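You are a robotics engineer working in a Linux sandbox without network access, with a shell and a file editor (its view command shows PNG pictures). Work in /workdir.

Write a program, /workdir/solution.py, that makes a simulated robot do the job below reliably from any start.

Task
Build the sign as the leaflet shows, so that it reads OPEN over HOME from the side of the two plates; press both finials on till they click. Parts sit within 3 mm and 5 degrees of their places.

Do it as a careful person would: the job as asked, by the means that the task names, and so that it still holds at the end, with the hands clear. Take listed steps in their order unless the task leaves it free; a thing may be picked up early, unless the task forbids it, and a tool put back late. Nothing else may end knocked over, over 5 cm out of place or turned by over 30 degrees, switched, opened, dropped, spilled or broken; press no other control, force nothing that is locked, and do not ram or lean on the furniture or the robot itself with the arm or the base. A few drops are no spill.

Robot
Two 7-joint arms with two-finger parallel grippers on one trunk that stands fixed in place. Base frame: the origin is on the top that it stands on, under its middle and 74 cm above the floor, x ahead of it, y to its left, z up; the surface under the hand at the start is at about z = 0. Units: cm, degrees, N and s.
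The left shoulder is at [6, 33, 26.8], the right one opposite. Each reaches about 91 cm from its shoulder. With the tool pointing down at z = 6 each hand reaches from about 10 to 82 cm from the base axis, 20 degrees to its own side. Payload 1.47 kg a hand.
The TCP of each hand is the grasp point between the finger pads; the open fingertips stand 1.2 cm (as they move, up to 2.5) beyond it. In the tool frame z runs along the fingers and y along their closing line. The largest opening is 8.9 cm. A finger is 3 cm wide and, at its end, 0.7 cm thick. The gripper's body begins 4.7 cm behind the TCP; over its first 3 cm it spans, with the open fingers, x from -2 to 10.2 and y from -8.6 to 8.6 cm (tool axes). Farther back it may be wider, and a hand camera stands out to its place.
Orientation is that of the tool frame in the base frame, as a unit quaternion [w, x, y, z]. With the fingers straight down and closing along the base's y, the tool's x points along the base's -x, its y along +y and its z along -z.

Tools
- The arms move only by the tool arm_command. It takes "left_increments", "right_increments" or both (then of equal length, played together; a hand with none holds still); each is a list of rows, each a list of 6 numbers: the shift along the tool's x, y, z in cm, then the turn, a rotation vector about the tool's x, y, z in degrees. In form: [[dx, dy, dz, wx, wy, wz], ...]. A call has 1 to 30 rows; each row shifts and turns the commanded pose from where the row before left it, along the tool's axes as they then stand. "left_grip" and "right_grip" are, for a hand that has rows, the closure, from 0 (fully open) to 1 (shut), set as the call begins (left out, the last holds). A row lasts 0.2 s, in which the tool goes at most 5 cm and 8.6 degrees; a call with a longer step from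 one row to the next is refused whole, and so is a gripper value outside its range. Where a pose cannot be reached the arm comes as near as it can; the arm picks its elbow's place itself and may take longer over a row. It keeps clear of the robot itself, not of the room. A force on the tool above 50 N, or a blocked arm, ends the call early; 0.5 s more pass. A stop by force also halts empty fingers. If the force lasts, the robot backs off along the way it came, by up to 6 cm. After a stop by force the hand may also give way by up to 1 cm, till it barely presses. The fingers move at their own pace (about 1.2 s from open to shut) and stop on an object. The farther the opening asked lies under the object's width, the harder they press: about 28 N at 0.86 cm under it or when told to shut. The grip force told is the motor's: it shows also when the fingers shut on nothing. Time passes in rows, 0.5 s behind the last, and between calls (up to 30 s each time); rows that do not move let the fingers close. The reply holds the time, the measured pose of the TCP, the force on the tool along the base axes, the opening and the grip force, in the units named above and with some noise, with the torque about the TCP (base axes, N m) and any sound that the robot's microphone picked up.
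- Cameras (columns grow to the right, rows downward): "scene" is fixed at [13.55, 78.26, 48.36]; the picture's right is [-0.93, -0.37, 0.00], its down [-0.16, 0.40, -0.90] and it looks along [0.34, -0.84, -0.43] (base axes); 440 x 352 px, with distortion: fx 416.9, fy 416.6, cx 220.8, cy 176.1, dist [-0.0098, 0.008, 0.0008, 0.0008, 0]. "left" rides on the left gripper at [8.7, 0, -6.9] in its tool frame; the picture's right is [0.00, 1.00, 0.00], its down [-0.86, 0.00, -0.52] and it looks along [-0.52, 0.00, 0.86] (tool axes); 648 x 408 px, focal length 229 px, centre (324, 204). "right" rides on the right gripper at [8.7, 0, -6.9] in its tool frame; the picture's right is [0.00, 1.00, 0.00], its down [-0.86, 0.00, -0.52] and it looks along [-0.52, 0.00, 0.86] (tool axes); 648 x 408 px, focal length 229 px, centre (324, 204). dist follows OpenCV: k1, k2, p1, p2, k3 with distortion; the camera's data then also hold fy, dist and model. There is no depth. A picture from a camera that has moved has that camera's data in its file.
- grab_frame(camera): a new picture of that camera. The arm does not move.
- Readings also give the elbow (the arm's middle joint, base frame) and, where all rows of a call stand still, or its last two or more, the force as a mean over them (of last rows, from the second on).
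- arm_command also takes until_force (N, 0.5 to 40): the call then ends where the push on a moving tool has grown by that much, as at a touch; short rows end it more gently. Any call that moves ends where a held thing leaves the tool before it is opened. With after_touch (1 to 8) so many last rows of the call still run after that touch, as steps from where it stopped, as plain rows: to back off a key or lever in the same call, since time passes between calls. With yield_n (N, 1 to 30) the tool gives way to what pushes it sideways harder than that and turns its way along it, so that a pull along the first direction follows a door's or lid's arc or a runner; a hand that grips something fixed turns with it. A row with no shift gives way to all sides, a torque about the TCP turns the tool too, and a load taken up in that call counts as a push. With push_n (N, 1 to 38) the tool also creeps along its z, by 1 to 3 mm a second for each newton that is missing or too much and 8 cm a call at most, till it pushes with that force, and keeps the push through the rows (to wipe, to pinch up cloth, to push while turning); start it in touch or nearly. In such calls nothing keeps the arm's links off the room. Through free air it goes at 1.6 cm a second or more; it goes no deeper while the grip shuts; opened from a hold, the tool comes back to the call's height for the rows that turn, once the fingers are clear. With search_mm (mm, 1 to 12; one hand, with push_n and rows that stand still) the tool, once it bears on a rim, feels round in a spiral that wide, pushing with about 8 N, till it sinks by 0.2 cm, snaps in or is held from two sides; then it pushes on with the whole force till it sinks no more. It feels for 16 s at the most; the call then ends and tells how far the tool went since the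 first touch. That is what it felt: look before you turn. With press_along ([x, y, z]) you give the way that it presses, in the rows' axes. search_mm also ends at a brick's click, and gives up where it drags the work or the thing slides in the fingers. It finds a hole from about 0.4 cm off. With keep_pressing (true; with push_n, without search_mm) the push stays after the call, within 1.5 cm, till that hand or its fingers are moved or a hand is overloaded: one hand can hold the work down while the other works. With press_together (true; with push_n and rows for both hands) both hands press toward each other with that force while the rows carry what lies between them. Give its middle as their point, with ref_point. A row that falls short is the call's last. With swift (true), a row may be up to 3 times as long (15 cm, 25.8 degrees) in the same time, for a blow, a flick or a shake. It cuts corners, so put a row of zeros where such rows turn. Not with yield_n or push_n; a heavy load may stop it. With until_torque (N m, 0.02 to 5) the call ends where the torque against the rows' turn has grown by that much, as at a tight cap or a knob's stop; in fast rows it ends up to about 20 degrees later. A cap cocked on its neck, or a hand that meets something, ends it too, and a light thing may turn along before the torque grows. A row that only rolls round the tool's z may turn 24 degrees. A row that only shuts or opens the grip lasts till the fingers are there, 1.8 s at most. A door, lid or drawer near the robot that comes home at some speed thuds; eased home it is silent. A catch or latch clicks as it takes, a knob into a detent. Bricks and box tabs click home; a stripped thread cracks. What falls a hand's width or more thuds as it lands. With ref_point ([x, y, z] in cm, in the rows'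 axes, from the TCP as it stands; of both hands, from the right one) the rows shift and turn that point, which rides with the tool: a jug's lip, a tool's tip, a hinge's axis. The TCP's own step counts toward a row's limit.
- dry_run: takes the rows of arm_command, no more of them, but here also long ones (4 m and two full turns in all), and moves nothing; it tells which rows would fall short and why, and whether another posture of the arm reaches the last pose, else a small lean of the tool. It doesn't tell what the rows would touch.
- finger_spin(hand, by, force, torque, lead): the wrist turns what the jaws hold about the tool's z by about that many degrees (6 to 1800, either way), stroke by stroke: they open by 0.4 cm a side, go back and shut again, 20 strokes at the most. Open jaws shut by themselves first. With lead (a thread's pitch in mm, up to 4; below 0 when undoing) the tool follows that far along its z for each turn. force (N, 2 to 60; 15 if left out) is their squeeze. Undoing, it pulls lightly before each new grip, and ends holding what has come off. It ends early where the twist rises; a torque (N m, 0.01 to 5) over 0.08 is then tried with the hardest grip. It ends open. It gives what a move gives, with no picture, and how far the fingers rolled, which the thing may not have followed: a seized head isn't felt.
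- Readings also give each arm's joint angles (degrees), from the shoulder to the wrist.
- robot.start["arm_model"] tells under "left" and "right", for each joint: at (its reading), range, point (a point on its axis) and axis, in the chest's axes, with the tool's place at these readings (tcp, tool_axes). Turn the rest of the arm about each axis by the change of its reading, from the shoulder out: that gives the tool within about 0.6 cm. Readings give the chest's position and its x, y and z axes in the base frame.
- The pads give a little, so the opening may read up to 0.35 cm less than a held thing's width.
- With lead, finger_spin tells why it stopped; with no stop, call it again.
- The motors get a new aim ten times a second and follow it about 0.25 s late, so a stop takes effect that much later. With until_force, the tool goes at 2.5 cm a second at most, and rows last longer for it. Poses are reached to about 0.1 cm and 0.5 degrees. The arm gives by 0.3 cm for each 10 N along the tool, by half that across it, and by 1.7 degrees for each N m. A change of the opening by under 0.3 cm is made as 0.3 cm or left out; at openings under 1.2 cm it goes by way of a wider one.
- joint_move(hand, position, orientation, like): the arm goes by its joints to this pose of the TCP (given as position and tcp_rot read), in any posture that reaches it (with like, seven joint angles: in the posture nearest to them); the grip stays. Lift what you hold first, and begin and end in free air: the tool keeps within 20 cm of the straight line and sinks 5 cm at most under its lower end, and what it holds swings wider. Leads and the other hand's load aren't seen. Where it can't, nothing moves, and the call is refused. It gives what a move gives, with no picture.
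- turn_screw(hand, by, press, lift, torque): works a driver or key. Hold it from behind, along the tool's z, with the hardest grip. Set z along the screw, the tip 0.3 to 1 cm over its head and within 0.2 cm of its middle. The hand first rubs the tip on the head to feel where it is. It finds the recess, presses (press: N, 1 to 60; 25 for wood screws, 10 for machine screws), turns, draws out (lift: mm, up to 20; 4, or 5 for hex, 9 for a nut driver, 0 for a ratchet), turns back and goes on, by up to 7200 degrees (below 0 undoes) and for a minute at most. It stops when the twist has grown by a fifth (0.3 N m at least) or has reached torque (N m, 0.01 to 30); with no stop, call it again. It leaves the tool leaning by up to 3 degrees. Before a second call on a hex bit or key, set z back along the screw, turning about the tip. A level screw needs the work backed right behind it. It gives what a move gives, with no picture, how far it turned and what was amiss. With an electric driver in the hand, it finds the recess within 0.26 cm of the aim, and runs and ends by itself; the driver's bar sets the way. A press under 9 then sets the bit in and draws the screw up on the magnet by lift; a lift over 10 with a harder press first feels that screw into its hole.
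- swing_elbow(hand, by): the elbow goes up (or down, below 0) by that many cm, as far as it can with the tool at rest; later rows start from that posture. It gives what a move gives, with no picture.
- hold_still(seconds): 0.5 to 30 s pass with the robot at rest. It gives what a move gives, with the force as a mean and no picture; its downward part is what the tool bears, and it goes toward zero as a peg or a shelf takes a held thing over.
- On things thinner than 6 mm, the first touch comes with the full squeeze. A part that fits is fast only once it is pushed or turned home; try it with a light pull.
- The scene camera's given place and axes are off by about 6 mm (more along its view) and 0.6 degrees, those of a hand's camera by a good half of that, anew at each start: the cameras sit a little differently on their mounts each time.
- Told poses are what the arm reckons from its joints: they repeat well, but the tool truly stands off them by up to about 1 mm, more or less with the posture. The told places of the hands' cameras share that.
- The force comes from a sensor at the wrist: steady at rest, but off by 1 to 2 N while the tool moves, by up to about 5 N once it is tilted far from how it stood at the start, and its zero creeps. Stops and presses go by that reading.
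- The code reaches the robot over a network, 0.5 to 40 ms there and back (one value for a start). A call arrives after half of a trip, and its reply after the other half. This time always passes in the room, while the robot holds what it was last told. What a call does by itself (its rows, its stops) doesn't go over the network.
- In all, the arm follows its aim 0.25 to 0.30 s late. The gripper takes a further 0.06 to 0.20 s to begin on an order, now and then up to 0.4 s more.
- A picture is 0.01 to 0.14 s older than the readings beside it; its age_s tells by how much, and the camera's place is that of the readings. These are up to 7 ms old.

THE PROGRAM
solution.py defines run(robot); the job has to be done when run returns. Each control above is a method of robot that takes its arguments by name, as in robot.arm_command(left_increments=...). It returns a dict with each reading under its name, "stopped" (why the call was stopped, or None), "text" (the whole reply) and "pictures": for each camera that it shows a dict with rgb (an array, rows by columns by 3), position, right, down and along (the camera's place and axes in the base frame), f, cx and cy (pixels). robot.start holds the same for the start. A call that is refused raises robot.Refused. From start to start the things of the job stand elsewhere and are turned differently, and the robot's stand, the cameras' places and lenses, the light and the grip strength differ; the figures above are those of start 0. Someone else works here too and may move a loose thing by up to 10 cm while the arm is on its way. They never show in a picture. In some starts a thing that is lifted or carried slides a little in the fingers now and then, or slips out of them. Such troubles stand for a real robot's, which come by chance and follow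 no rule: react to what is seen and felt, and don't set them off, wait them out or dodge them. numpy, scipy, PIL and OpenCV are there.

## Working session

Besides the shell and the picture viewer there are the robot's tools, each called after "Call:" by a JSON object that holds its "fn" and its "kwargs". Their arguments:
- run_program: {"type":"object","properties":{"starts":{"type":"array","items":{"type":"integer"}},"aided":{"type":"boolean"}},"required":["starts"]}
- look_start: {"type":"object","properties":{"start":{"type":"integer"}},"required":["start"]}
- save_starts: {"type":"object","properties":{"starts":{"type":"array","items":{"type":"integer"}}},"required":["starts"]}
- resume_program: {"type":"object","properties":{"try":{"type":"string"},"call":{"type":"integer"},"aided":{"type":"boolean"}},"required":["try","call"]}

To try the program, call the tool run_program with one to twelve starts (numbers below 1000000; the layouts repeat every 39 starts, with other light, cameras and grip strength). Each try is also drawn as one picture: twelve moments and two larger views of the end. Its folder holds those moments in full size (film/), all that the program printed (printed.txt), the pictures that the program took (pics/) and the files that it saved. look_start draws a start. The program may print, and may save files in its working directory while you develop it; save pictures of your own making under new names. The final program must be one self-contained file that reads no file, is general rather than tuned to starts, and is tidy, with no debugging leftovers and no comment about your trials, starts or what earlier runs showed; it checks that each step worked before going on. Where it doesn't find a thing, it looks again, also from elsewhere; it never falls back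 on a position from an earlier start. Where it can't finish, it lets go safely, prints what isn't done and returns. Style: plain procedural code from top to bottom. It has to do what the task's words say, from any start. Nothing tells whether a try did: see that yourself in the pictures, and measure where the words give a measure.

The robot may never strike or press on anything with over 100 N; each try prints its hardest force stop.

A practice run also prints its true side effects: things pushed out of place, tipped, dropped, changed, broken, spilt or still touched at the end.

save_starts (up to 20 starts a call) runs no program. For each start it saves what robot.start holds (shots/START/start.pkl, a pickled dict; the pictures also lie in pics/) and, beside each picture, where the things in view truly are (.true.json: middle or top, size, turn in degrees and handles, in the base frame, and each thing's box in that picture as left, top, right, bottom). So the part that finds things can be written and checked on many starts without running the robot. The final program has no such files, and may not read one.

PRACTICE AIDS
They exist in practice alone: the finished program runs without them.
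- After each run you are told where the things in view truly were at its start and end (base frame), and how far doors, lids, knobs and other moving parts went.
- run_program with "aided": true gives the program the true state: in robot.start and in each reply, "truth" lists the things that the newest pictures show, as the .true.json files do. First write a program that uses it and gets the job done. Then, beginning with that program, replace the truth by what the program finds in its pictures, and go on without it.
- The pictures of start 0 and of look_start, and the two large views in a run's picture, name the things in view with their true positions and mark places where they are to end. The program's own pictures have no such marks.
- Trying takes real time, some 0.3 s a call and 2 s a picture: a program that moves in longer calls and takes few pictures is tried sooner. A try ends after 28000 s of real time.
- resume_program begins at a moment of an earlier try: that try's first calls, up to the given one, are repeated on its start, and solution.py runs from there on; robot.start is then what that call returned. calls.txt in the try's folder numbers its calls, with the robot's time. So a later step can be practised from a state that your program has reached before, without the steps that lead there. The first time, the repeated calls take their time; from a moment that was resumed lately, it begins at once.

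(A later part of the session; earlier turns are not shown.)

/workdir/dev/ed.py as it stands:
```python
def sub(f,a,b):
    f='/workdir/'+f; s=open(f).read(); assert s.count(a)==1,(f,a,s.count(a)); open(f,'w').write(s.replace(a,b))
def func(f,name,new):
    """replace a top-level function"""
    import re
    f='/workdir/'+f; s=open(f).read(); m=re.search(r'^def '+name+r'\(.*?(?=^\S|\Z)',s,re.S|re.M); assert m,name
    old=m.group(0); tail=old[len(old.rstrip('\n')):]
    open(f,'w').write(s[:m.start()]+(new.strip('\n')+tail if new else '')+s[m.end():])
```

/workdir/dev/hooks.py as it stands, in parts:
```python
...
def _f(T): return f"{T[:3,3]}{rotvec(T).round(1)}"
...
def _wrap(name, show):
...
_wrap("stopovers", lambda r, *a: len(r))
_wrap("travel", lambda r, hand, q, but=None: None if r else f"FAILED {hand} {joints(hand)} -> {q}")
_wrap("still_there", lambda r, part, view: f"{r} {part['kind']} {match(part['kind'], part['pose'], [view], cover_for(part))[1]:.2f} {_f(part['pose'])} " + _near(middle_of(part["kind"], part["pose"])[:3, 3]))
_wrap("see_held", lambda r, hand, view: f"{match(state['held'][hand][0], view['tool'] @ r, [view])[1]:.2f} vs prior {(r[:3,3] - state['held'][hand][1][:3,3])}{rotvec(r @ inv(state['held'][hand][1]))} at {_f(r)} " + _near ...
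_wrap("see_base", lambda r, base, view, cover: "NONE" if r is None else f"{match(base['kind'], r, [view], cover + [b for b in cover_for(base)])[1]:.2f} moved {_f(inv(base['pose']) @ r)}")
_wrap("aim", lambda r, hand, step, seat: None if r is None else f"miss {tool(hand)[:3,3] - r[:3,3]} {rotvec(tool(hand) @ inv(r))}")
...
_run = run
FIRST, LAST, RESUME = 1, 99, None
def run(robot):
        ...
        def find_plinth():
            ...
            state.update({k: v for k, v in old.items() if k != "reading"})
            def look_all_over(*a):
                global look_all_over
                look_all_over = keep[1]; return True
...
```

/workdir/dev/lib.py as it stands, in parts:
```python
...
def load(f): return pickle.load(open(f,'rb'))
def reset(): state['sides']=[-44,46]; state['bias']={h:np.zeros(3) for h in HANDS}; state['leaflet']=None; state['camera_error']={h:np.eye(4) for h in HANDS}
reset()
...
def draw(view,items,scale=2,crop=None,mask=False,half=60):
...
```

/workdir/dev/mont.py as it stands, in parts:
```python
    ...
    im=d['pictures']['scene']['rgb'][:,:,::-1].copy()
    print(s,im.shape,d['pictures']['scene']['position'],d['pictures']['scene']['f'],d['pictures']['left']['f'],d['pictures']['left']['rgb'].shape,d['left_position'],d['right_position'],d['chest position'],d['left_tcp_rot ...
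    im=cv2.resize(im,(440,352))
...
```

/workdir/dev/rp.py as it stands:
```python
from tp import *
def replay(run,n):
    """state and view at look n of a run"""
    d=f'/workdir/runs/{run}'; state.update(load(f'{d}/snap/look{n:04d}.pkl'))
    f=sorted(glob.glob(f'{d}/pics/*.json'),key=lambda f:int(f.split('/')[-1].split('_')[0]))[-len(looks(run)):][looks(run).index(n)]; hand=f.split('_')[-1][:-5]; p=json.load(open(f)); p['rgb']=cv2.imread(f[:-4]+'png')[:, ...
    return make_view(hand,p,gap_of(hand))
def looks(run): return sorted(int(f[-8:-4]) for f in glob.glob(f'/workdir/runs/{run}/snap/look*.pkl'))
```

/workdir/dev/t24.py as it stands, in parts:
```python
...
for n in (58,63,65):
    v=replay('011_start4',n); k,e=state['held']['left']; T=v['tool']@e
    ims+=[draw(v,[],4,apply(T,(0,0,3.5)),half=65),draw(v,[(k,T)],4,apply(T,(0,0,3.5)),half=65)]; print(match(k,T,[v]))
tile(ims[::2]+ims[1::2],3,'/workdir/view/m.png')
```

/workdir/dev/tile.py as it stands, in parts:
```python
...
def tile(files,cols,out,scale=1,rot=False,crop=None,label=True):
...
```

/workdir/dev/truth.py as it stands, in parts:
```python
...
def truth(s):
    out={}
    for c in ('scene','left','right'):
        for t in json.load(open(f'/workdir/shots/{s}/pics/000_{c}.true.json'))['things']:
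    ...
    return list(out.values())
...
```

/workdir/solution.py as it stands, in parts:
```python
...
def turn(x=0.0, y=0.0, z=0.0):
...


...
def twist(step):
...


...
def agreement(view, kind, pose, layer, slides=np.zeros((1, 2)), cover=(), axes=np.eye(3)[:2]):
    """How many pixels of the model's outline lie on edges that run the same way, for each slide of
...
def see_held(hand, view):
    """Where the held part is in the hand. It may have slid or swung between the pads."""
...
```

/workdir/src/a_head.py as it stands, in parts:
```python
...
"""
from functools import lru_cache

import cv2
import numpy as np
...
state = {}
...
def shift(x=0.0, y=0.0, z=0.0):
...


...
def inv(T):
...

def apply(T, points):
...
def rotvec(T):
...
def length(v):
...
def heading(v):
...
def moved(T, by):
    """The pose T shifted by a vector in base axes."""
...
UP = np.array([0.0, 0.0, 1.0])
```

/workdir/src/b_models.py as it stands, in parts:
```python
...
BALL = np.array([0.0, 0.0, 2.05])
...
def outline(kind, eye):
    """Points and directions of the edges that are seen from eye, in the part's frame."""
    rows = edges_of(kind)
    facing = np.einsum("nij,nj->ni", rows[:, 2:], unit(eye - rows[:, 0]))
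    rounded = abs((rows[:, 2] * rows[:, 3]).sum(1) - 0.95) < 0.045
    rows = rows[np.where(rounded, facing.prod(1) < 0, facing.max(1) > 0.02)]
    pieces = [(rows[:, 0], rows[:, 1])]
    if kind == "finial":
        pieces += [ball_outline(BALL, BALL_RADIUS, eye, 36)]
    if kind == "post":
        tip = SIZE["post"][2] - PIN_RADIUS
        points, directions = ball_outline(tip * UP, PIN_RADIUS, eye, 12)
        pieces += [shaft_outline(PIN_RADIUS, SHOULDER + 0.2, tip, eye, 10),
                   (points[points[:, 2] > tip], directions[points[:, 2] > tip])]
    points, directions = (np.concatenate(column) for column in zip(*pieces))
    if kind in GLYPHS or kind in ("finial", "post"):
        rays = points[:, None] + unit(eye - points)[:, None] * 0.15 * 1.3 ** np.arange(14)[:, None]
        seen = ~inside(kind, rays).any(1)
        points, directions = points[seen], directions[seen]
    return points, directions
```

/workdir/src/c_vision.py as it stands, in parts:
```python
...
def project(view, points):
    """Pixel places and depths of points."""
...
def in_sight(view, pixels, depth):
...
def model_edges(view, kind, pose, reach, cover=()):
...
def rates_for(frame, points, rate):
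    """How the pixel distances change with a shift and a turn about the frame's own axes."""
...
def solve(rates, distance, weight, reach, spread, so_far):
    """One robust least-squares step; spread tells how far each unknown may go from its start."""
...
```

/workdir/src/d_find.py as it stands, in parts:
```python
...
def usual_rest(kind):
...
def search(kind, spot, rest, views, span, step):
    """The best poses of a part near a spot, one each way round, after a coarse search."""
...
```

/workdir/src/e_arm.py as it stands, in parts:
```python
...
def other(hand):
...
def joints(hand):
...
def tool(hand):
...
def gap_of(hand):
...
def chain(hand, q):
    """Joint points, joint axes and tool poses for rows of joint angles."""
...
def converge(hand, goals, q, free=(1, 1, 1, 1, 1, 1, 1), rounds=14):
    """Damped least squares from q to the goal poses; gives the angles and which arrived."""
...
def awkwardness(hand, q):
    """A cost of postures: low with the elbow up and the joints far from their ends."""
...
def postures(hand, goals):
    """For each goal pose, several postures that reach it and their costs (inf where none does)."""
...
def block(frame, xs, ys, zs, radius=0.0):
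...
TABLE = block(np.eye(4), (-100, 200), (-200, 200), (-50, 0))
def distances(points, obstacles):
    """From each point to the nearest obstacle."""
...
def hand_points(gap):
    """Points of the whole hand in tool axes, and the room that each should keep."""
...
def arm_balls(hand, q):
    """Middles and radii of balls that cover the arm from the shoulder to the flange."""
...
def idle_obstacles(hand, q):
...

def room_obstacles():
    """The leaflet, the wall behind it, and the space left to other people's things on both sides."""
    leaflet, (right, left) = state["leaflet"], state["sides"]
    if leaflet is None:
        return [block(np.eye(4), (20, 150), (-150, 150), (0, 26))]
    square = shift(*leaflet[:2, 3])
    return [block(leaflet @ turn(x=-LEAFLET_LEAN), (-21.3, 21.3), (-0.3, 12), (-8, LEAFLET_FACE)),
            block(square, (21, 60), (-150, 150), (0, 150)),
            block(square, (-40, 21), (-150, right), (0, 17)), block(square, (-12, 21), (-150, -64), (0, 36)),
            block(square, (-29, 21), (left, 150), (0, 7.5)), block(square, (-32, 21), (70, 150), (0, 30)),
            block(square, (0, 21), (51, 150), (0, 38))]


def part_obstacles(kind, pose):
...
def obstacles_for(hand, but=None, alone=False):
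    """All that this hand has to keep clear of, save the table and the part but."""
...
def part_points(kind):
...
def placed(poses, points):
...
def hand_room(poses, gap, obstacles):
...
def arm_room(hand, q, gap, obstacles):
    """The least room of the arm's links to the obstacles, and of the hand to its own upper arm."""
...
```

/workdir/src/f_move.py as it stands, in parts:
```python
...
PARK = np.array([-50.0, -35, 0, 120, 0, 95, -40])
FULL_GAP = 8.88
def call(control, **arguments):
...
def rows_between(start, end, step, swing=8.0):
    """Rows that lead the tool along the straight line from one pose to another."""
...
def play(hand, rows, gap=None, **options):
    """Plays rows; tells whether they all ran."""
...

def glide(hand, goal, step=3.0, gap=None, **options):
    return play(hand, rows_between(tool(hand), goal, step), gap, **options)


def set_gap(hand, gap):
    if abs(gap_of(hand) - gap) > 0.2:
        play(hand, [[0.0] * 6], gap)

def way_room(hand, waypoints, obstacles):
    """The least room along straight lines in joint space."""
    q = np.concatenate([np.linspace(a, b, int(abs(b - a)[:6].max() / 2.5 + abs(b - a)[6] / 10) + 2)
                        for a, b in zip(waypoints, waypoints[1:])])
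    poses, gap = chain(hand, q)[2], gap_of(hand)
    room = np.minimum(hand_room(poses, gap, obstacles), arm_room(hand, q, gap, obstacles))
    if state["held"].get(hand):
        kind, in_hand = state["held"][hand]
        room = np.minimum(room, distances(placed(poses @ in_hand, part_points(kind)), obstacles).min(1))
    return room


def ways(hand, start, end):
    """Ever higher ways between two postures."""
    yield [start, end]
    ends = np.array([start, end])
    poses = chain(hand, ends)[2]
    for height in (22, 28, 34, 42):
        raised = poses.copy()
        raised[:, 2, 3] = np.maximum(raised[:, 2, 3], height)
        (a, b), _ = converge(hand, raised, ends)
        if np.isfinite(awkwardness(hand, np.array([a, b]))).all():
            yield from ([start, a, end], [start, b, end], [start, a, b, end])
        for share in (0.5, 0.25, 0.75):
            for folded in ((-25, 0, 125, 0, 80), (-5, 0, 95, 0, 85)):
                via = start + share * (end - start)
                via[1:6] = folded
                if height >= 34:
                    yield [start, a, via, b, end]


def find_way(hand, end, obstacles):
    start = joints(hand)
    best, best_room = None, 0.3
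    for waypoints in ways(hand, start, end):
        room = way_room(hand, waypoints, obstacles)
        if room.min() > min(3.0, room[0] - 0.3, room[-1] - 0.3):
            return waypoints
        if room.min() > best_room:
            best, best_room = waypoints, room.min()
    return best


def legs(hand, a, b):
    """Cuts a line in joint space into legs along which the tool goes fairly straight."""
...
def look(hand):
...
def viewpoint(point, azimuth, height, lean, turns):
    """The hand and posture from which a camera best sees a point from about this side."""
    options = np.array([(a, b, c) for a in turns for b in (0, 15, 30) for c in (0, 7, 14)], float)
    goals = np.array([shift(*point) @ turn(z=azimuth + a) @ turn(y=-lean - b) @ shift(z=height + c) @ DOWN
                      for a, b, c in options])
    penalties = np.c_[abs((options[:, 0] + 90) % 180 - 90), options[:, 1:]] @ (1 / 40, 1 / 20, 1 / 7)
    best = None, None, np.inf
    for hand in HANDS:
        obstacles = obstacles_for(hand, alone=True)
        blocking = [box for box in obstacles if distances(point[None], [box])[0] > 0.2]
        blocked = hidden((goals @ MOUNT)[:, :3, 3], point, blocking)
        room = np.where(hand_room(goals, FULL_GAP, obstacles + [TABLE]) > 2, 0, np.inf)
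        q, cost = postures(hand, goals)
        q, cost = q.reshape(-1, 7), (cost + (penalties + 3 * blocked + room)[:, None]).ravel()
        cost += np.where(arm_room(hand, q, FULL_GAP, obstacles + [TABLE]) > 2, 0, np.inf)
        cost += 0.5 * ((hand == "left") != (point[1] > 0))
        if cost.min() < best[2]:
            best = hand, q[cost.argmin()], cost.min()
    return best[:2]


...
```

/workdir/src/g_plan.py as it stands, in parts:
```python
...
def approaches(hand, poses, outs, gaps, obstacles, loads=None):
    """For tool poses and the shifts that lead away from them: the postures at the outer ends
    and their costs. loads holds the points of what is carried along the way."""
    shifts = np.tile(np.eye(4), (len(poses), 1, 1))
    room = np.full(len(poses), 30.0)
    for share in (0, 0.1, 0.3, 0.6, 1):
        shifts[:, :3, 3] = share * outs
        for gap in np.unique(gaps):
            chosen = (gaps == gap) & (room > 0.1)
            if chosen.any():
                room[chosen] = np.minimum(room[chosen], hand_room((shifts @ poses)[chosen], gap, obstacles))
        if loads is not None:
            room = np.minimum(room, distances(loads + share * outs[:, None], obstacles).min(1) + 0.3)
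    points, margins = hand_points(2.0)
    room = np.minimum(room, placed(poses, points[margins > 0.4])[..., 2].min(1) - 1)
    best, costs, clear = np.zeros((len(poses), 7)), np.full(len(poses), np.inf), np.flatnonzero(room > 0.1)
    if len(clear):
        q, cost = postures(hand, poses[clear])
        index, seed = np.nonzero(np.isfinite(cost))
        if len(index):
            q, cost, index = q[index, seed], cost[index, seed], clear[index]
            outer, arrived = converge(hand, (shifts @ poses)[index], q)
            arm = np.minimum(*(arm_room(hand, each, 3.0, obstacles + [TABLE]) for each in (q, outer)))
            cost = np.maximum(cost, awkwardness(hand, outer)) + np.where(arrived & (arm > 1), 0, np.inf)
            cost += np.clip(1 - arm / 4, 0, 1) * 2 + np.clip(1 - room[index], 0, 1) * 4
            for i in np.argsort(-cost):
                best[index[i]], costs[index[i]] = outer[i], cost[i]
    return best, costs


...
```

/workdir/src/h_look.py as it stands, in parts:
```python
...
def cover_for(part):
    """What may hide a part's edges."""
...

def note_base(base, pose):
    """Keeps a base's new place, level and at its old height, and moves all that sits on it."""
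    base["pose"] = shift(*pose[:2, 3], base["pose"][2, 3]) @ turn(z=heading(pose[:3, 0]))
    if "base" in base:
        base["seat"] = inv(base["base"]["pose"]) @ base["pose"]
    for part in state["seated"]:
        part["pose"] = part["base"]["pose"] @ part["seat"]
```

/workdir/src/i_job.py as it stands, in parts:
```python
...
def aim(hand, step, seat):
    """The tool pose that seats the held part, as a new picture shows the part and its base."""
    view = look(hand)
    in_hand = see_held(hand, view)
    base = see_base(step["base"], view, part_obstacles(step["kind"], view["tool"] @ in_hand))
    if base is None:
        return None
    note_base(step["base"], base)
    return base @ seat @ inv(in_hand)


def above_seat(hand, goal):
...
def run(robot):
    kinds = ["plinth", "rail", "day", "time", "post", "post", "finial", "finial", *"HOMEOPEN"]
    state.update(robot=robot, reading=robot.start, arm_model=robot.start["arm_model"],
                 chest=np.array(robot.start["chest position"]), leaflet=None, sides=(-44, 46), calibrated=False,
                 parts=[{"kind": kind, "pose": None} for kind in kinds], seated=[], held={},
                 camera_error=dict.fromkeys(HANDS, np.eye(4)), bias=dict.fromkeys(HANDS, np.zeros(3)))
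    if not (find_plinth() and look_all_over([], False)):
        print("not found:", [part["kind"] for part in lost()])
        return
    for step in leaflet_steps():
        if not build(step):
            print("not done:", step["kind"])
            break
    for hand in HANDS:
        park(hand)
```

```bash
cd /workdir/dev; cat > t26.py <<'E'
from rp import *
R='011_start4'; ims=[]; c=np.array([49.2,-14.7,1.3])
for n in looks(R):
    if n<140 or n>186: continue
    v=replay(R,n)
    if in_sight(v,*project(v,c[None]))[0]:
        im=draw(v,[],3,c,half=40).copy(); cv2.putText(im,str(n),(5,20),0,.6,(0,0,255),2); ims.append(im)
tile(ims,6,'/workdir/view/m.png')
E
python3 t26.py
```

```text
(no output)
```

View /workdir/view/m.png

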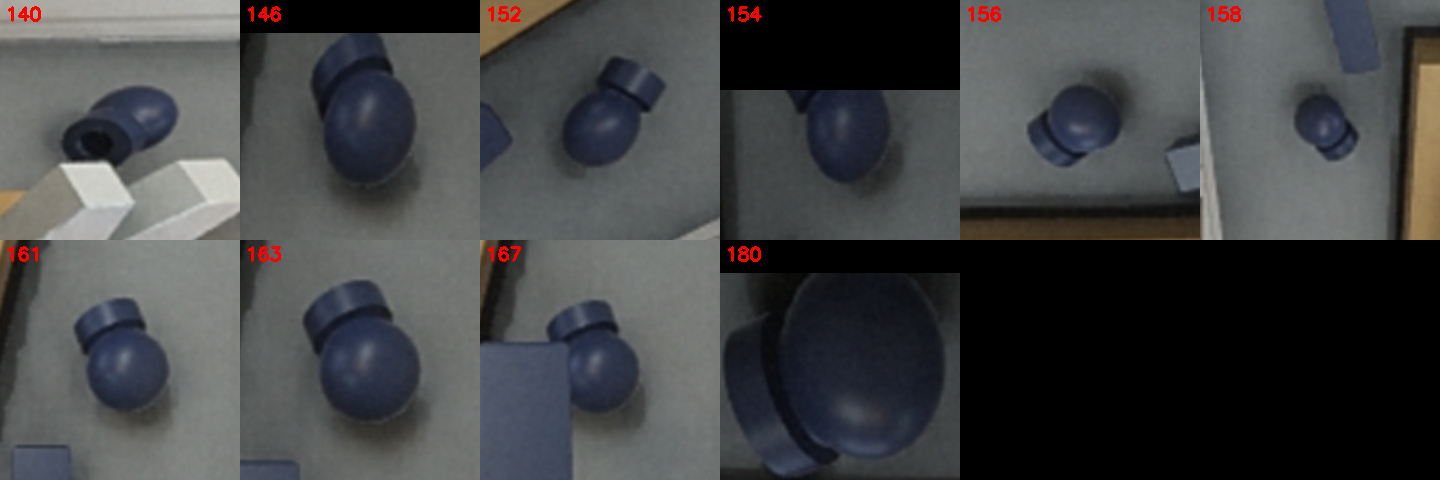

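```bash
cd /workdir/dev; grep -n "^17[0-9] " ../runs/011_start4/log.txt | grep arm_command | cut -c1-60,150-330 | sed 's/{.*//' ; cat > t27.py <<'E'
from rp import *
import re
v=replay('011_start4',174); t=open('/workdir/runs/011_start4/texts.txt').read()
f=[p for p in state['parts'] if p['kind']=='finial' and p['pose'][1,3]>-20][0]
for n in (176,177,178,179):
    b=t.split(f'#{n} ')[1].split('#')[0]
    for k in ('right_position','right_tcp_rot'): state['reading'][k]=eval(re.search(k+r': (.*)',b)[1])
    T=tool('right'); pts,m=hand_points(1.8); D=distances(apply(T,pts),part_obstacles('finial',f['pose'])); print(n,D.min(),pts[D.argmin()],'ball in tool',apply(inv(T),apply(f['pose'],BALL)),re.search(r'right_contact_force: (.*)',b)[1])
for n in (180,):
    v=replay('011_start4',n); print(v['told'][:3,3]); F=search('finial',f['pose']@inv(usual_rest('finial')),usual_rest('finial'),[v],1.8,.3); print(F[0]['pose'][:3,3],heading(F[0]['pose'][:3,2]),F[0]['match'],f['pose'][:3,3],heading(f['pose'][:3,2]))
E
python3 t27.py
```

```text
183:171 t282 c66     arm_command r 
187:173 t284 c66     arm_command r 
191:175 t285 c66     arm_command r 
192:176 t286 c66     arm_command r 
194:177 t287 c67     arm_command r 
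196:178 t305 c67     arm_command r 
197:179 t307 c67     arm_command r 
176 6.390040834773698 [10.4 -1.4 -6.5] ball in tool [10.363 -1.959  1.3  ] [-1.0, -0.5, -0.1]
177 5.282025748356881 [ 8.333 -1.4   -6.5  ] ball in tool [ 9.358 -1.323  0.133] [-4.7, 3.2, 6.7]
178 5.26213911234483 [ 8.333 -1.4   -6.5  ] ball in tool [ 9.354 -1.348  0.114] [-0.3, -0.2, 0.4]
179 8.442453136056798 [ 1.55 -1.6   2.5 ] ball in tool [10.383 -1.612  6.944] [-0.1, 0.0, 0.5]
[ 57.98 -16.11  12.36]
[ 48.967 -13.02    1.151] -83.97542883539144 (123.6738015736102, 0.5581556016931802) [ 48.278 -13.191   1.151] -58.07312453809924
```

```bash
cd /workdir/dev; python3 - <<'E'
from ed import *
sub('src/e_arm.py','''def room_obstacles():''','''def reserved_for(hand, alone=False):
    """The wide berth that the robot gives to the hand's own column and to the other arm."""
    column = block(shift(*state["arm_model"][hand]["point"][0][:2]), (0, 0), (0, 0), (12, 24), 9.0)
    idle = idle_obstacles(other(hand), PARK if alone else joints(other(hand)))
    return [column] + [(pose, half, radius + (9 if i < 2 else 4)) for i, (pose, half, radius) in enumerate(idle)]


def room_obstacles():''')
s=open('/workdir/src/e_arm.py').read()+'''

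def berth(hand, q, gap, reserved):
    """How far postures keep out of the reserved space."""
    middles, radii = arm_balls(hand, q)
    return np.minimum(hand_room(chain(hand, q)[2], gap, reserved),
                      (distances(middles[:, 6:], reserved[1:]) - radii[6:]).min(1))


def doubt(hand, q, gap):
    """A cost of postures that the robot may refuse, or near those that it didn't get to."""
    cost = 1.5 * np.clip(1 - berth(hand, q, gap, reserved_for(hand, alone=True)), 0, None)
    for which, posture in state["missed"]:
        cost += 20 * (which == hand) * (abs(q - posture).max(1) < 12)
    return cost
'''
open('/workdir/src/e_arm.py','w').write(s)
func('src/f_move.py','glide','''
def glide(hand, goal, step=3.0, gap=None, **options):
    """Moves the tool straight to a pose; tells whether it got there."""
    ran = play(hand, rows_between(tool(hand), goal, step), gap, **options)
    return ran and length(tool(hand)[:3, 3] - goal[:3, 3]) < 0.5 and length(rotvec(inv(goal) @ tool(hand))) < 2.5
''')
func('src/f_move.py','way_room','''
def way_room(hand, waypoints, obstacles, reserved):
    """The room to the obstacles and to the reserved space along straight lines in joint space."""
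    q = np.concatenate([np.linspace(a, b, int(abs(b - a)[:6].max() / 2.5 + abs(b - a)[6] / 10) + 2)
                        for a, b in zip(waypoints, waypoints[1:])])
    poses, gap = chain(hand, q)[2], gap_of(hand)
    room = np.minimum(hand_room(poses, gap, obstacles), arm_room(hand, q, gap, obstacles))
    if state["held"].get(hand):
        kind, in_hand = state["held"][hand]
        room = np.minimum(room, distances(placed(poses @ in_hand, part_points(kind)), obstacles).min(1))
    return room, berth(hand, q[np.r_[0:len(q):3, -1]], gap, reserved)
''')
func('src/f_move.py','ways','''
def ways(hand, start, end):
    """Ever higher and more roundabout ways between two postures."""
    yield [start, end]
    ends = np.array([start, end])
    poses, lifts = chain(hand, ends)[2], [ends]
    for height in (22, 28, 34, 42):
        raised = poses.copy()
        raised[:, 2, 3] = np.maximum(raised[:, 2, 3], height)
        lifted, arrived = converge(hand, raised, ends)
        usable = arrived & np.isfinite(awkwardness(hand, lifted))
        a, b = np.where(usable[:, None], lifted, lifts[-1])
        lifts.append(np.array([a, b]))
        yield from ([start, a, end], [start, b, end], [start, a, b, end])
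    for _ in range(60):
        a, b = lifts[state["dice"].integers(len(lifts))]
        via = a + state["dice"].random() * (b - a) + state["dice"].normal(size=7) * (15, 15, 10, 20, 20, 25, 40)
        if np.isfinite(awkwardness(hand, via[None])[0]):
            yield [start, a, via, b, end]
''')
func('src/f_move.py','find_way','''
def clear_ways(hand, end):
    """The roomy ways to a posture, and last the best of the tight ones."""
    obstacles, reserved, tight = obstacles_for(hand) + [TABLE], reserved_for(hand), []
    for waypoints in ways(hand, joints(hand), end):
        room, spare = way_room(hand, waypoints, obstacles, reserved)
        lack = min(0, spare[0], spare[-1]) - spare.min()
        if room.min() > min(3.0, room[0] - 0.3, room[-1] - 0.3) and lack < 0.5:
            yield waypoints
        elif room.min() > 0.3:
            tight.append((min(room.min(), 3) - max(lack, 0), waypoints))
    if tight:
        yield max(tight, key=lambda way: way[0])[1]
''')
func('src/f_move.py','travel','''
def follow(hand, waypoints):
    for a, b in zip(waypoints, waypoints[1:]):
        for leg in legs(hand, a, b):
            pose = chain(hand, leg)[2][0]
            x, y, z, w = Rotation.from_matrix(pose[:3, :3]).as_quat().tolist()
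            if call("joint_move", hand=hand, position=pose[:3, 3].tolist(), orientation=[w, x, y, z],
                    like=leg.tolist())["stopped"]:
                return False
    return True


def travel(hand, q):
    """Takes the arm to a posture through free air; tells whether it arrived."""
    for attempt in range(3):
        waypoints = next(islice(clear_ways(hand, q), 2 * attempt, None), None)
        if waypoints is None:
            break
        try:
            return follow(hand, waypoints)
        except state["robot"].Refused:
            continue
    state["missed"].append((hand, q))
    return False
''')
sub('src/a_head.py','from functools import lru_cache\n','from functools import lru_cache\nfrom itertools import islice\n')
sub('src/f_move.py','''        cost += np.where(arm_room(hand, q, FULL_GAP, obstacles + [TABLE]) > 2, 0, np.inf)
        cost += 0.5 * ((hand == "left") != (point[1] > 0))
''','''        q, cost = q[np.argsort(cost)[:60]], np.sort(cost)[:60]
        cost += np.where(arm_room(hand, q, FULL_GAP, obstacles + [TABLE]) > 2, 0, np.inf)
        cost += doubt(hand, q, FULL_GAP) + 0.5 * ((hand == "left") != (point[1] > 0))
''')
sub('src/g_plan.py','''np.clip(1 - room[index], 0, 1) * 4
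''','''np.clip(1 - room[index], 0, 1) * 4
            cost += np.maximum(doubt(hand, q, 3.0), doubt(hand, outer, 3.0))
''')
sub('src/g_plan.py','''        index, seed = np.nonzero(np.isfinite(cost))
''','''        index, seed = np.nonzero(cost < np.sort(cost, 1)[:, 4:5] + 1e-6)
''')
sub('src/g_plan.py','cost < np.sort(cost, 1)[:, 4:5] + 1e-6','np.isfinite(cost)')
sub('src/i_job.py','seated=[], held={},','seated=[], held={}, missed=[],\n                 dice=np.random.default_rng(0),')
sub('dev/lib.py',"def reset(): ","def reset(): state['missed']=[]; state['dice']=np.random.default_rng(0); ")
sub('dev/hooks.py','lambda r, hand, q, but=None:','lambda r, hand, q:')
E
cat > /workdir/mk.sh <<'E'
#!/bin/bash
# usage: mk.sh [last step] [run dir, first step [end]] ; extra overrides in dev/extra.py
cd /workdir; cat src/*.py > solution.py; [ -s dev/extra.py ] && cat dev/extra.py >> solution.py; cat dev/hooks.py >> solution.py
echo "LAST = ${1:-99}" >> solution.py
if [ -n "$2" ]; then
 if [ -n "$4" ]; then c=$(grep " END" runs/$2/log.txt | cut -d' ' -f1); f=end; else c=$(grep "=== STEP $3 " runs/$2/log.txt | head -1 | cut -d' ' -f1); f=$(printf step%02d $3); fi
 python3 -c "print('FIRST, RESUME_CALL, RESUME =',$3,',',$c,',',repr(open('runs/$2/snap/$f.pkl','rb').read()))" >> solution.py; echo "resume call $c"
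fi
python3 -m py_compile solution.py
E
cat > extra.py <<'E'


_feel_in = feel_in
def feel_in(hand, step, seat):
    if step["kind"] != "finial": return _feel_in(hand, step, seat)
    depth = step["depth"]
    for height in (1.3, 0.4):
        goal = aim(hand, step, seat)
        glide(hand, moved(goal, (depth + height) * UP), 0.5)
    goal = aim(hand, step, seat)
    for force in (3, 5, 8, 8, 8, 8):
        glide(hand, moved(goal, -0.8 * UP), 0.1, until_force=force)
        above_seat(hand, goal)
        see_held(hand, look(hand))
        if above_seat(hand, goal) < 0: break
    return True
E
/workdir/mk.sh 13 011_start4 8 end
```

```text
resume call 205
```

Call:
{"fn": "resume_program", "kwargs": {"try": "011_start4", "call": 205, "aided": true}}

```text
start 4: the program ran to its end; ended at 375 s after 17 calls; force stops 0; side effects: sign knob1 is still touched; picture: runs/013_start4/film.png
truly, at the start (base frame, cm): sign plinth middle [39.1, -2.0, 1.5], turned -89.0 degrees; letter rail middle [13.3, -7.6, 1.1], turned 93.0 degrees; block letter middle [50.4, -7.4, 3.4], turned 175.0 degrees; block letter middle [30.8, 34.1, 3.4], turned 42.0 degrees; block letter middle [22.8, 5.1, 3.4], turned -48.0 degrees; block letter middle [14.5, 15.0, 3.4], turned -113.0 degrees; block letter middle [51.0, 8.8, 3.4], turned -91.0 degrees; block letter middle [31.6, 20.2, 3.4], turned 41.0 degrees; block letter middle [20.6, 35.7, 3.4], turned -139.0 degrees; block letter middle [27.5, -11.2, 3.4], turned -16.0 degrees; sign post middle [39.3, -32.8, 0.9], turned 92.0 degrees; sign post middle [50.1, -34.1, 0.9], turned 104.0 degrees; day plate middle [34.0, -34.8, 1.8], turned 86.0 degrees; time plate middle [26.5, -28.7, 1.8], turned 64.0 degrees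; ball finial middle [49.3, -14.7, 1.3], turned 122.0 degrees; ball finial middle [62.4, -37.6, 1.3], turned 122.0 degrees
truly, at the end (base frame, cm): sign plinth middle [39.1, -2.0, 1.5], turned -89.0 degrees; letter rail middle [40.8, -1.9, 11.9], turned -89.0 degrees; block letter middle [40.6, 7.3, 4.8], turned -89.0 degrees; block letter middle [30.8, 34.1, 3.4], turned 42.0 degrees; block letter middle [40.7, -5.0, 4.8], turned -89.0 degrees; block letter middle [40.7, 1.6, 5.4], turned -89.0 degrees; block letter middle [31.6, 20.2, 3.4], turned 41.0 degrees; block letter middle [20.6, 35.7, 3.4], turned -139.0 degrees; block letter middle [27.5, -11.2, 3.4], turned -16.0 degrees; sign post middle [40.5, 13.1, 7.9], turned 0.0 degrees; sign post middle [40.8, -16.9, 7.9], turned -179.0 degrees; day plate middle [34.0, -34.8, 1.8], turned 86.0 degrees; time plate middle [26.5, -28.7, 1.8], turned 64.0 degrees; ball finial middle [49.0, -14.8, 1.3], turned -168.0 degrees; ball finial middle [40.3, 13.0, 17.6], turned -180.0 degrees; sign leaflet middle [65.0, -5.1, 13.3], turned -90.0 degrees
back (most recent call last):
  File "solution.py", line 1699, in run
    try: _run(_R(robot))
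         ~~~~^^^^^^^^^^^
  File "solution.py", line 1593, in run
    if not build(step):
           ~~~~~^^^^^^
  File "solution.py", line 1684, in build
    return _build(step)
  File "solution.py", line 1578, in build
    return insert(part, plan, step)
  File "solution.py", line 1648, in g
    r = f(*a, **k)
  File "solution.py", line 1528, in insert
    if feel_in(hand, step, seat):
       ~~~~~~~^^^^^^^^^^^^^^^^^^
  File "solution.py", line 1606, in feel_in
    glide(hand, moved(goal, (depth + height) * UP), 0.5)
                ~~~~~^^^^^^^^^^^^^^^^^^^^^^^^^^^^^
  File "solution.py", line 61, in moved
    return shift(*by) @ T
           ~~~~~~~~~~~^~~
ValueError: matmul: Input operand 1 does not have enough dimensions (has 0, gufunc core with signature (n?,k),(k,m?)->(n?,m?) requires 1)
```

```bash
cd /workdir; cat > lg.sh <<'E'
#!/bin/bash
sed "s/ c[0-9]* / /; s/truth.* d\[/d[/; s/the force on the tool changed by as much as was asked[^[]*/touch /; s/'press_along': [^]]*\]//; s/  */ /g; s/\[\] {}//; s/row [0-9]* ([a-z]* hand)://" /workdir/runs/$1/log.txt | grep -v "until_force': 6} stop: None" | cut -c1-${2:-200}
E
chmod +x lg.sh; ./lg.sh 013_start4; cd dev; cat > t28.py <<'E'
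from rp import *
R=sys.argv[1]; ims=[]
for n in map(int,sys.argv[2:]):
    v=replay(R,n); items=[(p['kind'],p['pose']) for p in state['parts'] if p['pose'] is not None]
    if state['held'].get(v['hand']): k,e=state['held'][v['hand']]; items.append((k,v['tool']@e))
    im=draw(v,items,2 if len(sys.argv)<5 else 1).copy(); cv2.putText(im,str(n),(5,20),0,.6,(0,0,255),2); ims.append(im)
tile(ims,1 if len(ims)<3 else 2,'/workdir/view/m.png')
E
python3 t28.py 013_start4 $(ls ../runs/013_start4/snap | grep look | tail -2 | tr -dc '0-9\n' | sed 's/^0*//')
```

```text
205 t350 === STEP 8 finial
205 t350 plan_carry finial right cost 9.6 grip [-1.74 0. 2.85][ 0. 140. -0.] out [0. 0. 8.]
205 t350 plan_carry finial right cost 7.7 grip [-1.42 -0. 2.17][-0. 95. 0.] out [0. 0. 8.]
209 t359 still_there True finial 0.71 [ 61.35 -36.05 1.15][ 42.9 77. -46.9] d[ 0.16 -0.11 0. ] yaw 122.0 tilt 85
211 t361 still_there True finial 0.70 [ 61.37 -36.08 1.15][ 42.7 77.1 -46.6] d[ 0.13 -0.09 0. ] yaw 122.0 tilt 85
215 t366 see_held 0.74 vs prior [ 0.02 0. -0.08][-0. 1.03 0.01] at [2.06 0. 1.53][ 0. -94. 0.] d[ 0.06 -0.08 -0.06] yaw 119.0 tilt 85
215 t366 take finial True
220 t373 see_held 0.88 vs prior [ 0.03 0.01 -0.1 ][-0. 0.68 0.01] at [2.07 0.01 1.51][ 0. -94.3 0. ] d[ 0.2 -0.03 0.17] yaw 180.0 tilt 1
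220 t373 see_base 0.45 moved [-0.01 -0.31 -0.14][0. 0. 0.4]
220 t373 aim miss [0.15 0.07 3.88] [-0.09 0.79 -0.39]
222 t375 see_held 0.89 vs prior [ 0.03 0.01 -0.1 ][-0. 0.63 0.01] at [2.07 0.01 1.51][ 0. -94.4 0. ] d[0.18 0.03 0.12] yaw -180.0 tilt 1
222 t375 see_base NONE
222 t375 END
```

View /workdir/view/m.png

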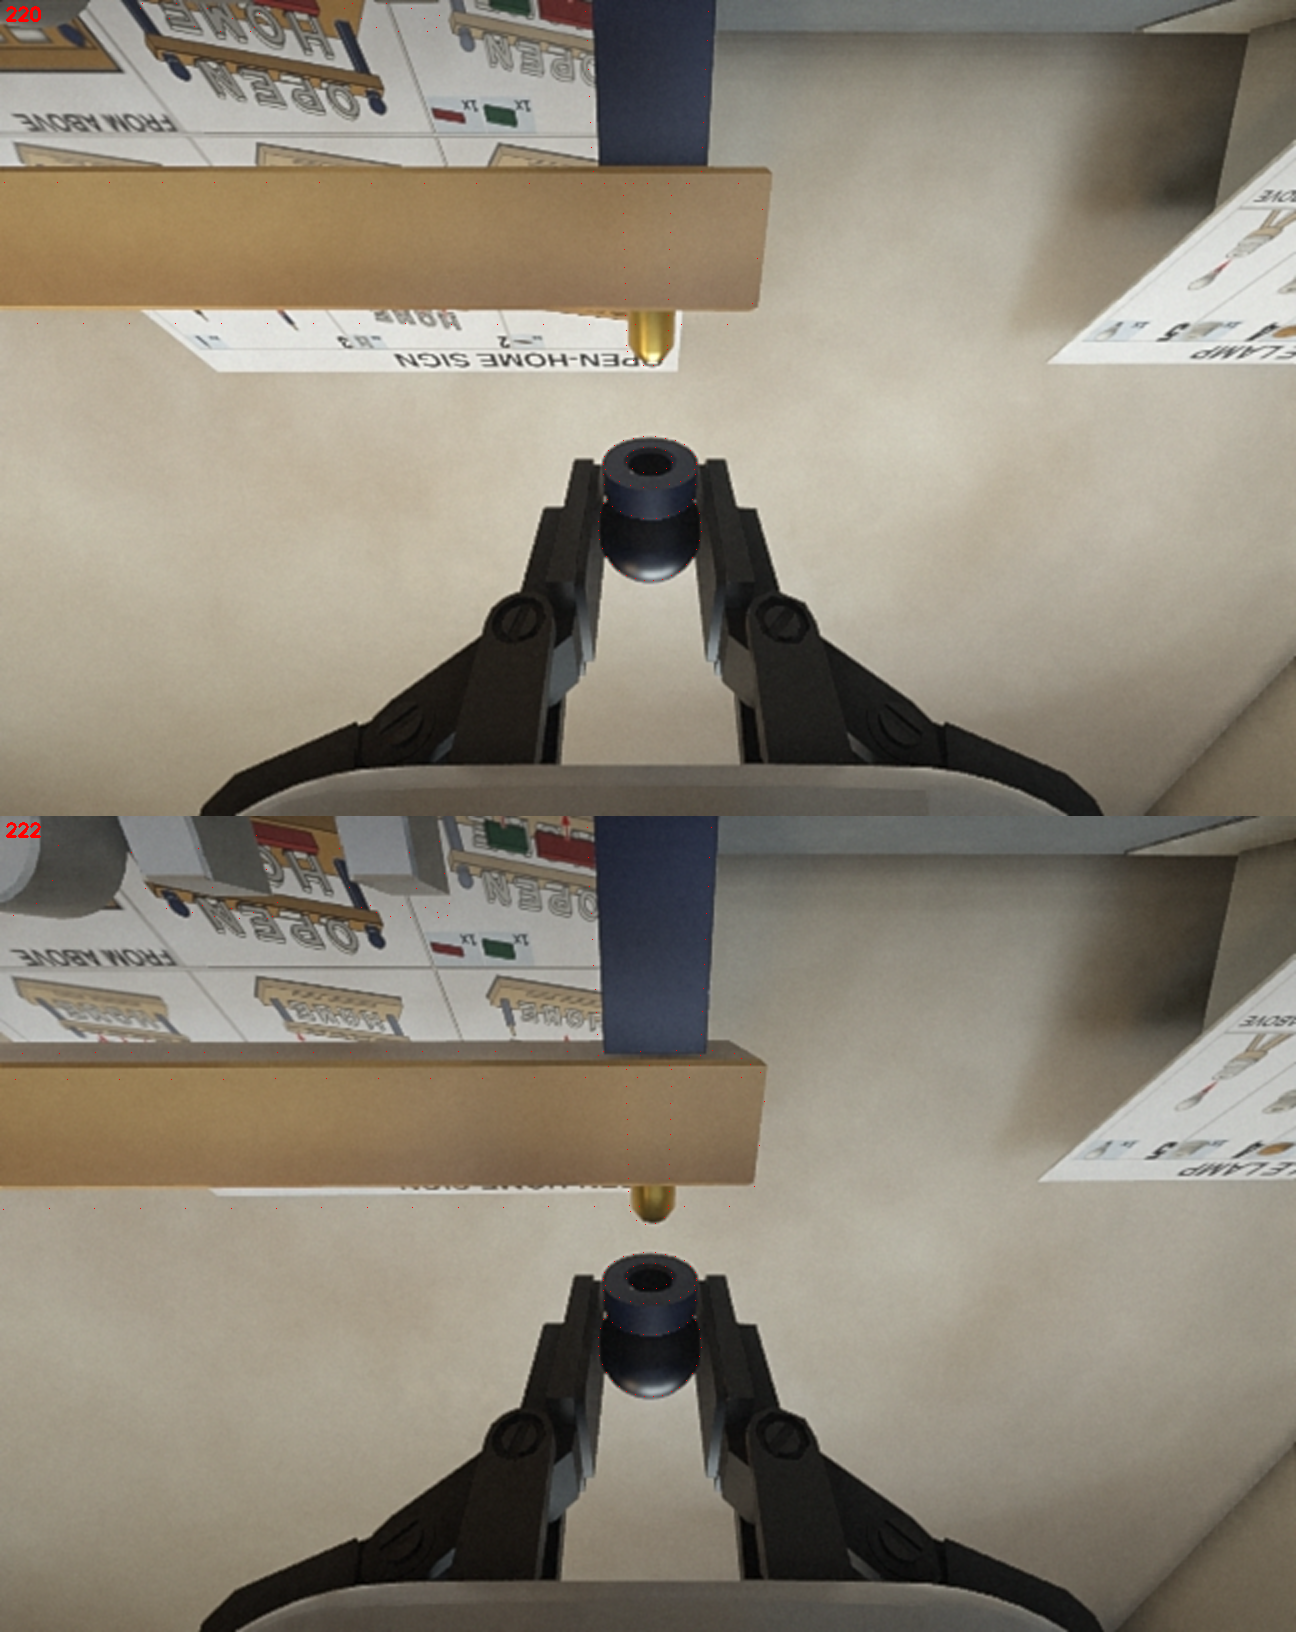

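```bash
cd /workdir/dev; python3 - <<'E'
from ed import *
sub('src/b_models.py','facing.max(1) > 0.02)','facing.max(1) > 0.1)')
func('src/c_vision.py','refine','''
def fit_together(models, views, spread, frame, reaches):
    """The motion that lays models (kind, pose, cover) on the edges of the views. It shifts and
    turns about the axes of frame by about as much as spread says."""
    total = np.zeros(6)
    for reach in reaches:
        motion = frame @ twist(total) @ inv(frame)
        found = [model_edges(view, kind, motion @ pose, reach, cover) for view in views for kind, pose, cover in models]
        points, distance, rate, weight = (np.concatenate(column) for column in zip(*found))
        total += solve(rates_for(moved(frame, frame[:3, :3] @ total[:3]), points, rate),
                       distance, weight, reach, spread, total)
    return frame @ twist(total) @ inv(frame)


def refine(kind, pose, views, spread, frame=None, reaches=(4, 3, 2, 2, 1.5), cover=()):
    """Moves one model onto the edges of the views; without a frame, about level axes."""
    frame = shift(*pose[:3, 3]) if frame is None else frame
    return fit_together([(kind, pose, cover)], views, spread, frame, reaches) @ pose
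''')
func('src/h_look.py','see_base','''
def see_sign(view, cover):
    """How the plinth and all that sits on it stand off their known places in this view, or None."""
    plinth = state["parts"][0]
    models = [(part["kind"], part["pose"], cover + cover_for(part)) for part in [plinth] + state["seated"]]
    motion = fit_together(models, [view], np.array([0.3, 0.3, 0.1, 0.15, 0.15, 0.6]), plinth["pose"], (5, 3, 2, 2, 1.5))
    found, sought = np.sum([np.hstack(agreement(view, kind, motion @ pose, "fine", cover=boxes))
                            for kind, pose, boxes in models], 0)
    state["dbg"] = found, sought
    return motion if found > 0.4 * sought else None


def see_base(base, view, cover):
    """The pose of the plinth or the rail as this view shows it, or None. Their places are noted."""
    motion = see_sign(view, cover)
    if motion is None:
        return None
    plinth = state["parts"][0]
    shown, pose = motion @ plinth["pose"], motion @ base["pose"]
    if base is not plinth:
        pose = refine(base["kind"], pose, [view], np.array([0.1, 0.1, 0.03, 0.1, 0.1, 0.3]), reaches=(3, 2, 1.5),
                      cover=cover + cover_for(base))
        base["seat"] = levelled(inv(shown) @ pose, base["seat"][2, 3])
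    move_sign(levelled(shown, 0))
    return pose


def levelled(pose, height):
    return shift(*pose[:2, 3], height) @ turn(z=heading(pose[:3, 0]))
''')
func('src/h_look.py','note_base','''
def move_sign(pose):
    state["parts"][0]["pose"] = pose
    for part in state["seated"]:
        part["pose"] = part["base"]["pose"] @ part["seat"]
''')
sub('src/i_job.py','''    if base is None:
        return None
    note_base(step["base"], base)
    return base @ seat @ inv(in_hand)''','''    return None if base is None else base @ seat @ inv(in_hand)''')
s=open('hooks.py').read()
i=s.index('_wrap("see_base"'); j=s.index('\n',i)
s=s[:i]+'''_wrap("see_sign", lambda r, view, cover: f"{state['dbg'][0] / state['dbg'][1]:.2f} of {state['dbg'][1]:.0f} " + ("NONE" if r is None else _f(inv(state["parts"][0]["pose"]) @ r @ state["parts"][0]["pose"])))
_wrap("see_base", lambda r, base, view, cover: None if r is None or "seat" not in base else _f(base["seat"]))'''+s[j:]
s=s.replace('''            def look_all_over(*a):''','''            for p in state["seated"]:
                if p["kind"] in ("rail", "post") and FIX: p["seat"][2, 3] -= 0.1
            def look_all_over(*a):''').replace("FIRST, LAST, RESUME = 1, 99, None","FIRST, LAST, RESUME, FIX = 1, 99, None, False")
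open('hooks.py','w').write(s)
E
/workdir/mk.sh 13 011_start4 8 end; echo "FIX = True" >> ../solution.py
```

```text
resume call 205
```

Call:
{"fn": "resume_program", "kwargs": {"try": "011_start4", "call": 205, "aided": true}}

```text
start 4: the program ran to its end; ended at 372 s after 15 calls; force stops 0; side effects: sign knob1 is still touched; picture: runs/014_start4/film.png
truly, at the start (base frame, cm): sign plinth middle [39.1, -2.0, 1.5], turned -89.0 degrees; letter rail middle [13.3, -7.6, 1.1], turned 93.0 degrees; block letter middle [50.4, -7.4, 3.4], turned 175.0 degrees; block letter middle [30.8, 34.1, 3.4], turned 42.0 degrees; block letter middle [22.8, 5.1, 3.4], turned -48.0 degrees; block letter middle [14.5, 15.0, 3.4], turned -113.0 degrees; block letter middle [51.0, 8.8, 3.4], turned -91.0 degrees; block letter middle [31.6, 20.2, 3.4], turned 41.0 degrees; block letter middle [20.6, 35.7, 3.4], turned -139.0 degrees; block letter middle [27.5, -11.2, 3.4], turned -16.0 degrees; sign post middle [39.3, -32.8, 0.9], turned 92.0 degrees; sign post middle [50.1, -34.1, 0.9], turned 104.0 degrees; day plate middle [34.0, -34.8, 1.8], turned 86.0 degrees; time plate middle [26.5, -28.7, 1.8], turned 64.0 degrees; ball finial middle [49.3, -14.7, 1.3], turned 122.0 degrees; ball finial middle [62.4, -37.6, 1.3], turned 122.0 degrees
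truly, at the end (base frame, cm): sign plinth middle [39.1, -2.0, 1.5], turned -89.0 degrees; letter rail middle [40.8, -1.9, 11.9], turned -89.0 degrees; block letter middle [40.6, 7.3, 4.8], turned -89.0 degrees; block letter middle [30.8, 34.1, 3.4], turned 42.0 degrees; block letter middle [40.7, 1.6, 5.4], turned -89.0 degrees; block letter middle [31.6, 20.2, 3.4], turned 41.0 degrees; block letter middle [20.6, 35.7, 3.4], turned -139.0 degrees; block letter middle [27.5, -11.2, 3.4], turned -16.0 degrees; sign post middle [40.5, 13.1, 7.9], turned 0.0 degrees; sign post middle [40.8, -16.9, 7.9], turned -179.0 degrees; day plate middle [34.0, -34.8, 1.8], turned 86.0 degrees; time plate middle [26.5, -28.7, 1.8], turned 64.0 degrees; ball finial middle [49.0, -14.8, 1.3], turned -168.0 degrees; ball finial middle [40.4, 13.1, 18.7], turned 178.0 degrees; sign leaflet middle [65.0, -5.1, 13.3], turned -90.0 degrees; round bulb middle [31.0, 45.5, 3.8], turned -90.0 degrees
back (most recent call last):
  File "solution.py", line 1722, in run
    try: _run(_R(robot))
         ~~~~^^^^^^^^^^^
  File "solution.py", line 1613, in run
    if not build(step):
           ~~~~~^^^^^^
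  File "solution.py", line 1705, in build
    return _build(step)
  File "solution.py", line 1598, in build
    return insert(part, plan, step)
  File "solution.py", line 1668, in g
    r = f(*a, **k)
  File "solution.py", line 1548, in insert
    if feel_in(hand, step, seat):
       ~~~~~~~^^^^^^^^^^^^^^^^^^
  File "solution.py", line 1626, in feel_in
    glide(hand, moved(goal, (depth + height) * UP), 0.5)
                ~~~~~^^^^^^^^^^^^^^^^^^^^^^^^^^^^^
  File "solution.py", line 61, in moved
    return shift(*by) @ T
           ~~~~~~~~~~~^~~
ValueError: matmul: Input operand 1 does not have enough dimensions (has 0, gufunc core with signature (n?,k),(k,m?)->(n?,m?) requires 1)
```

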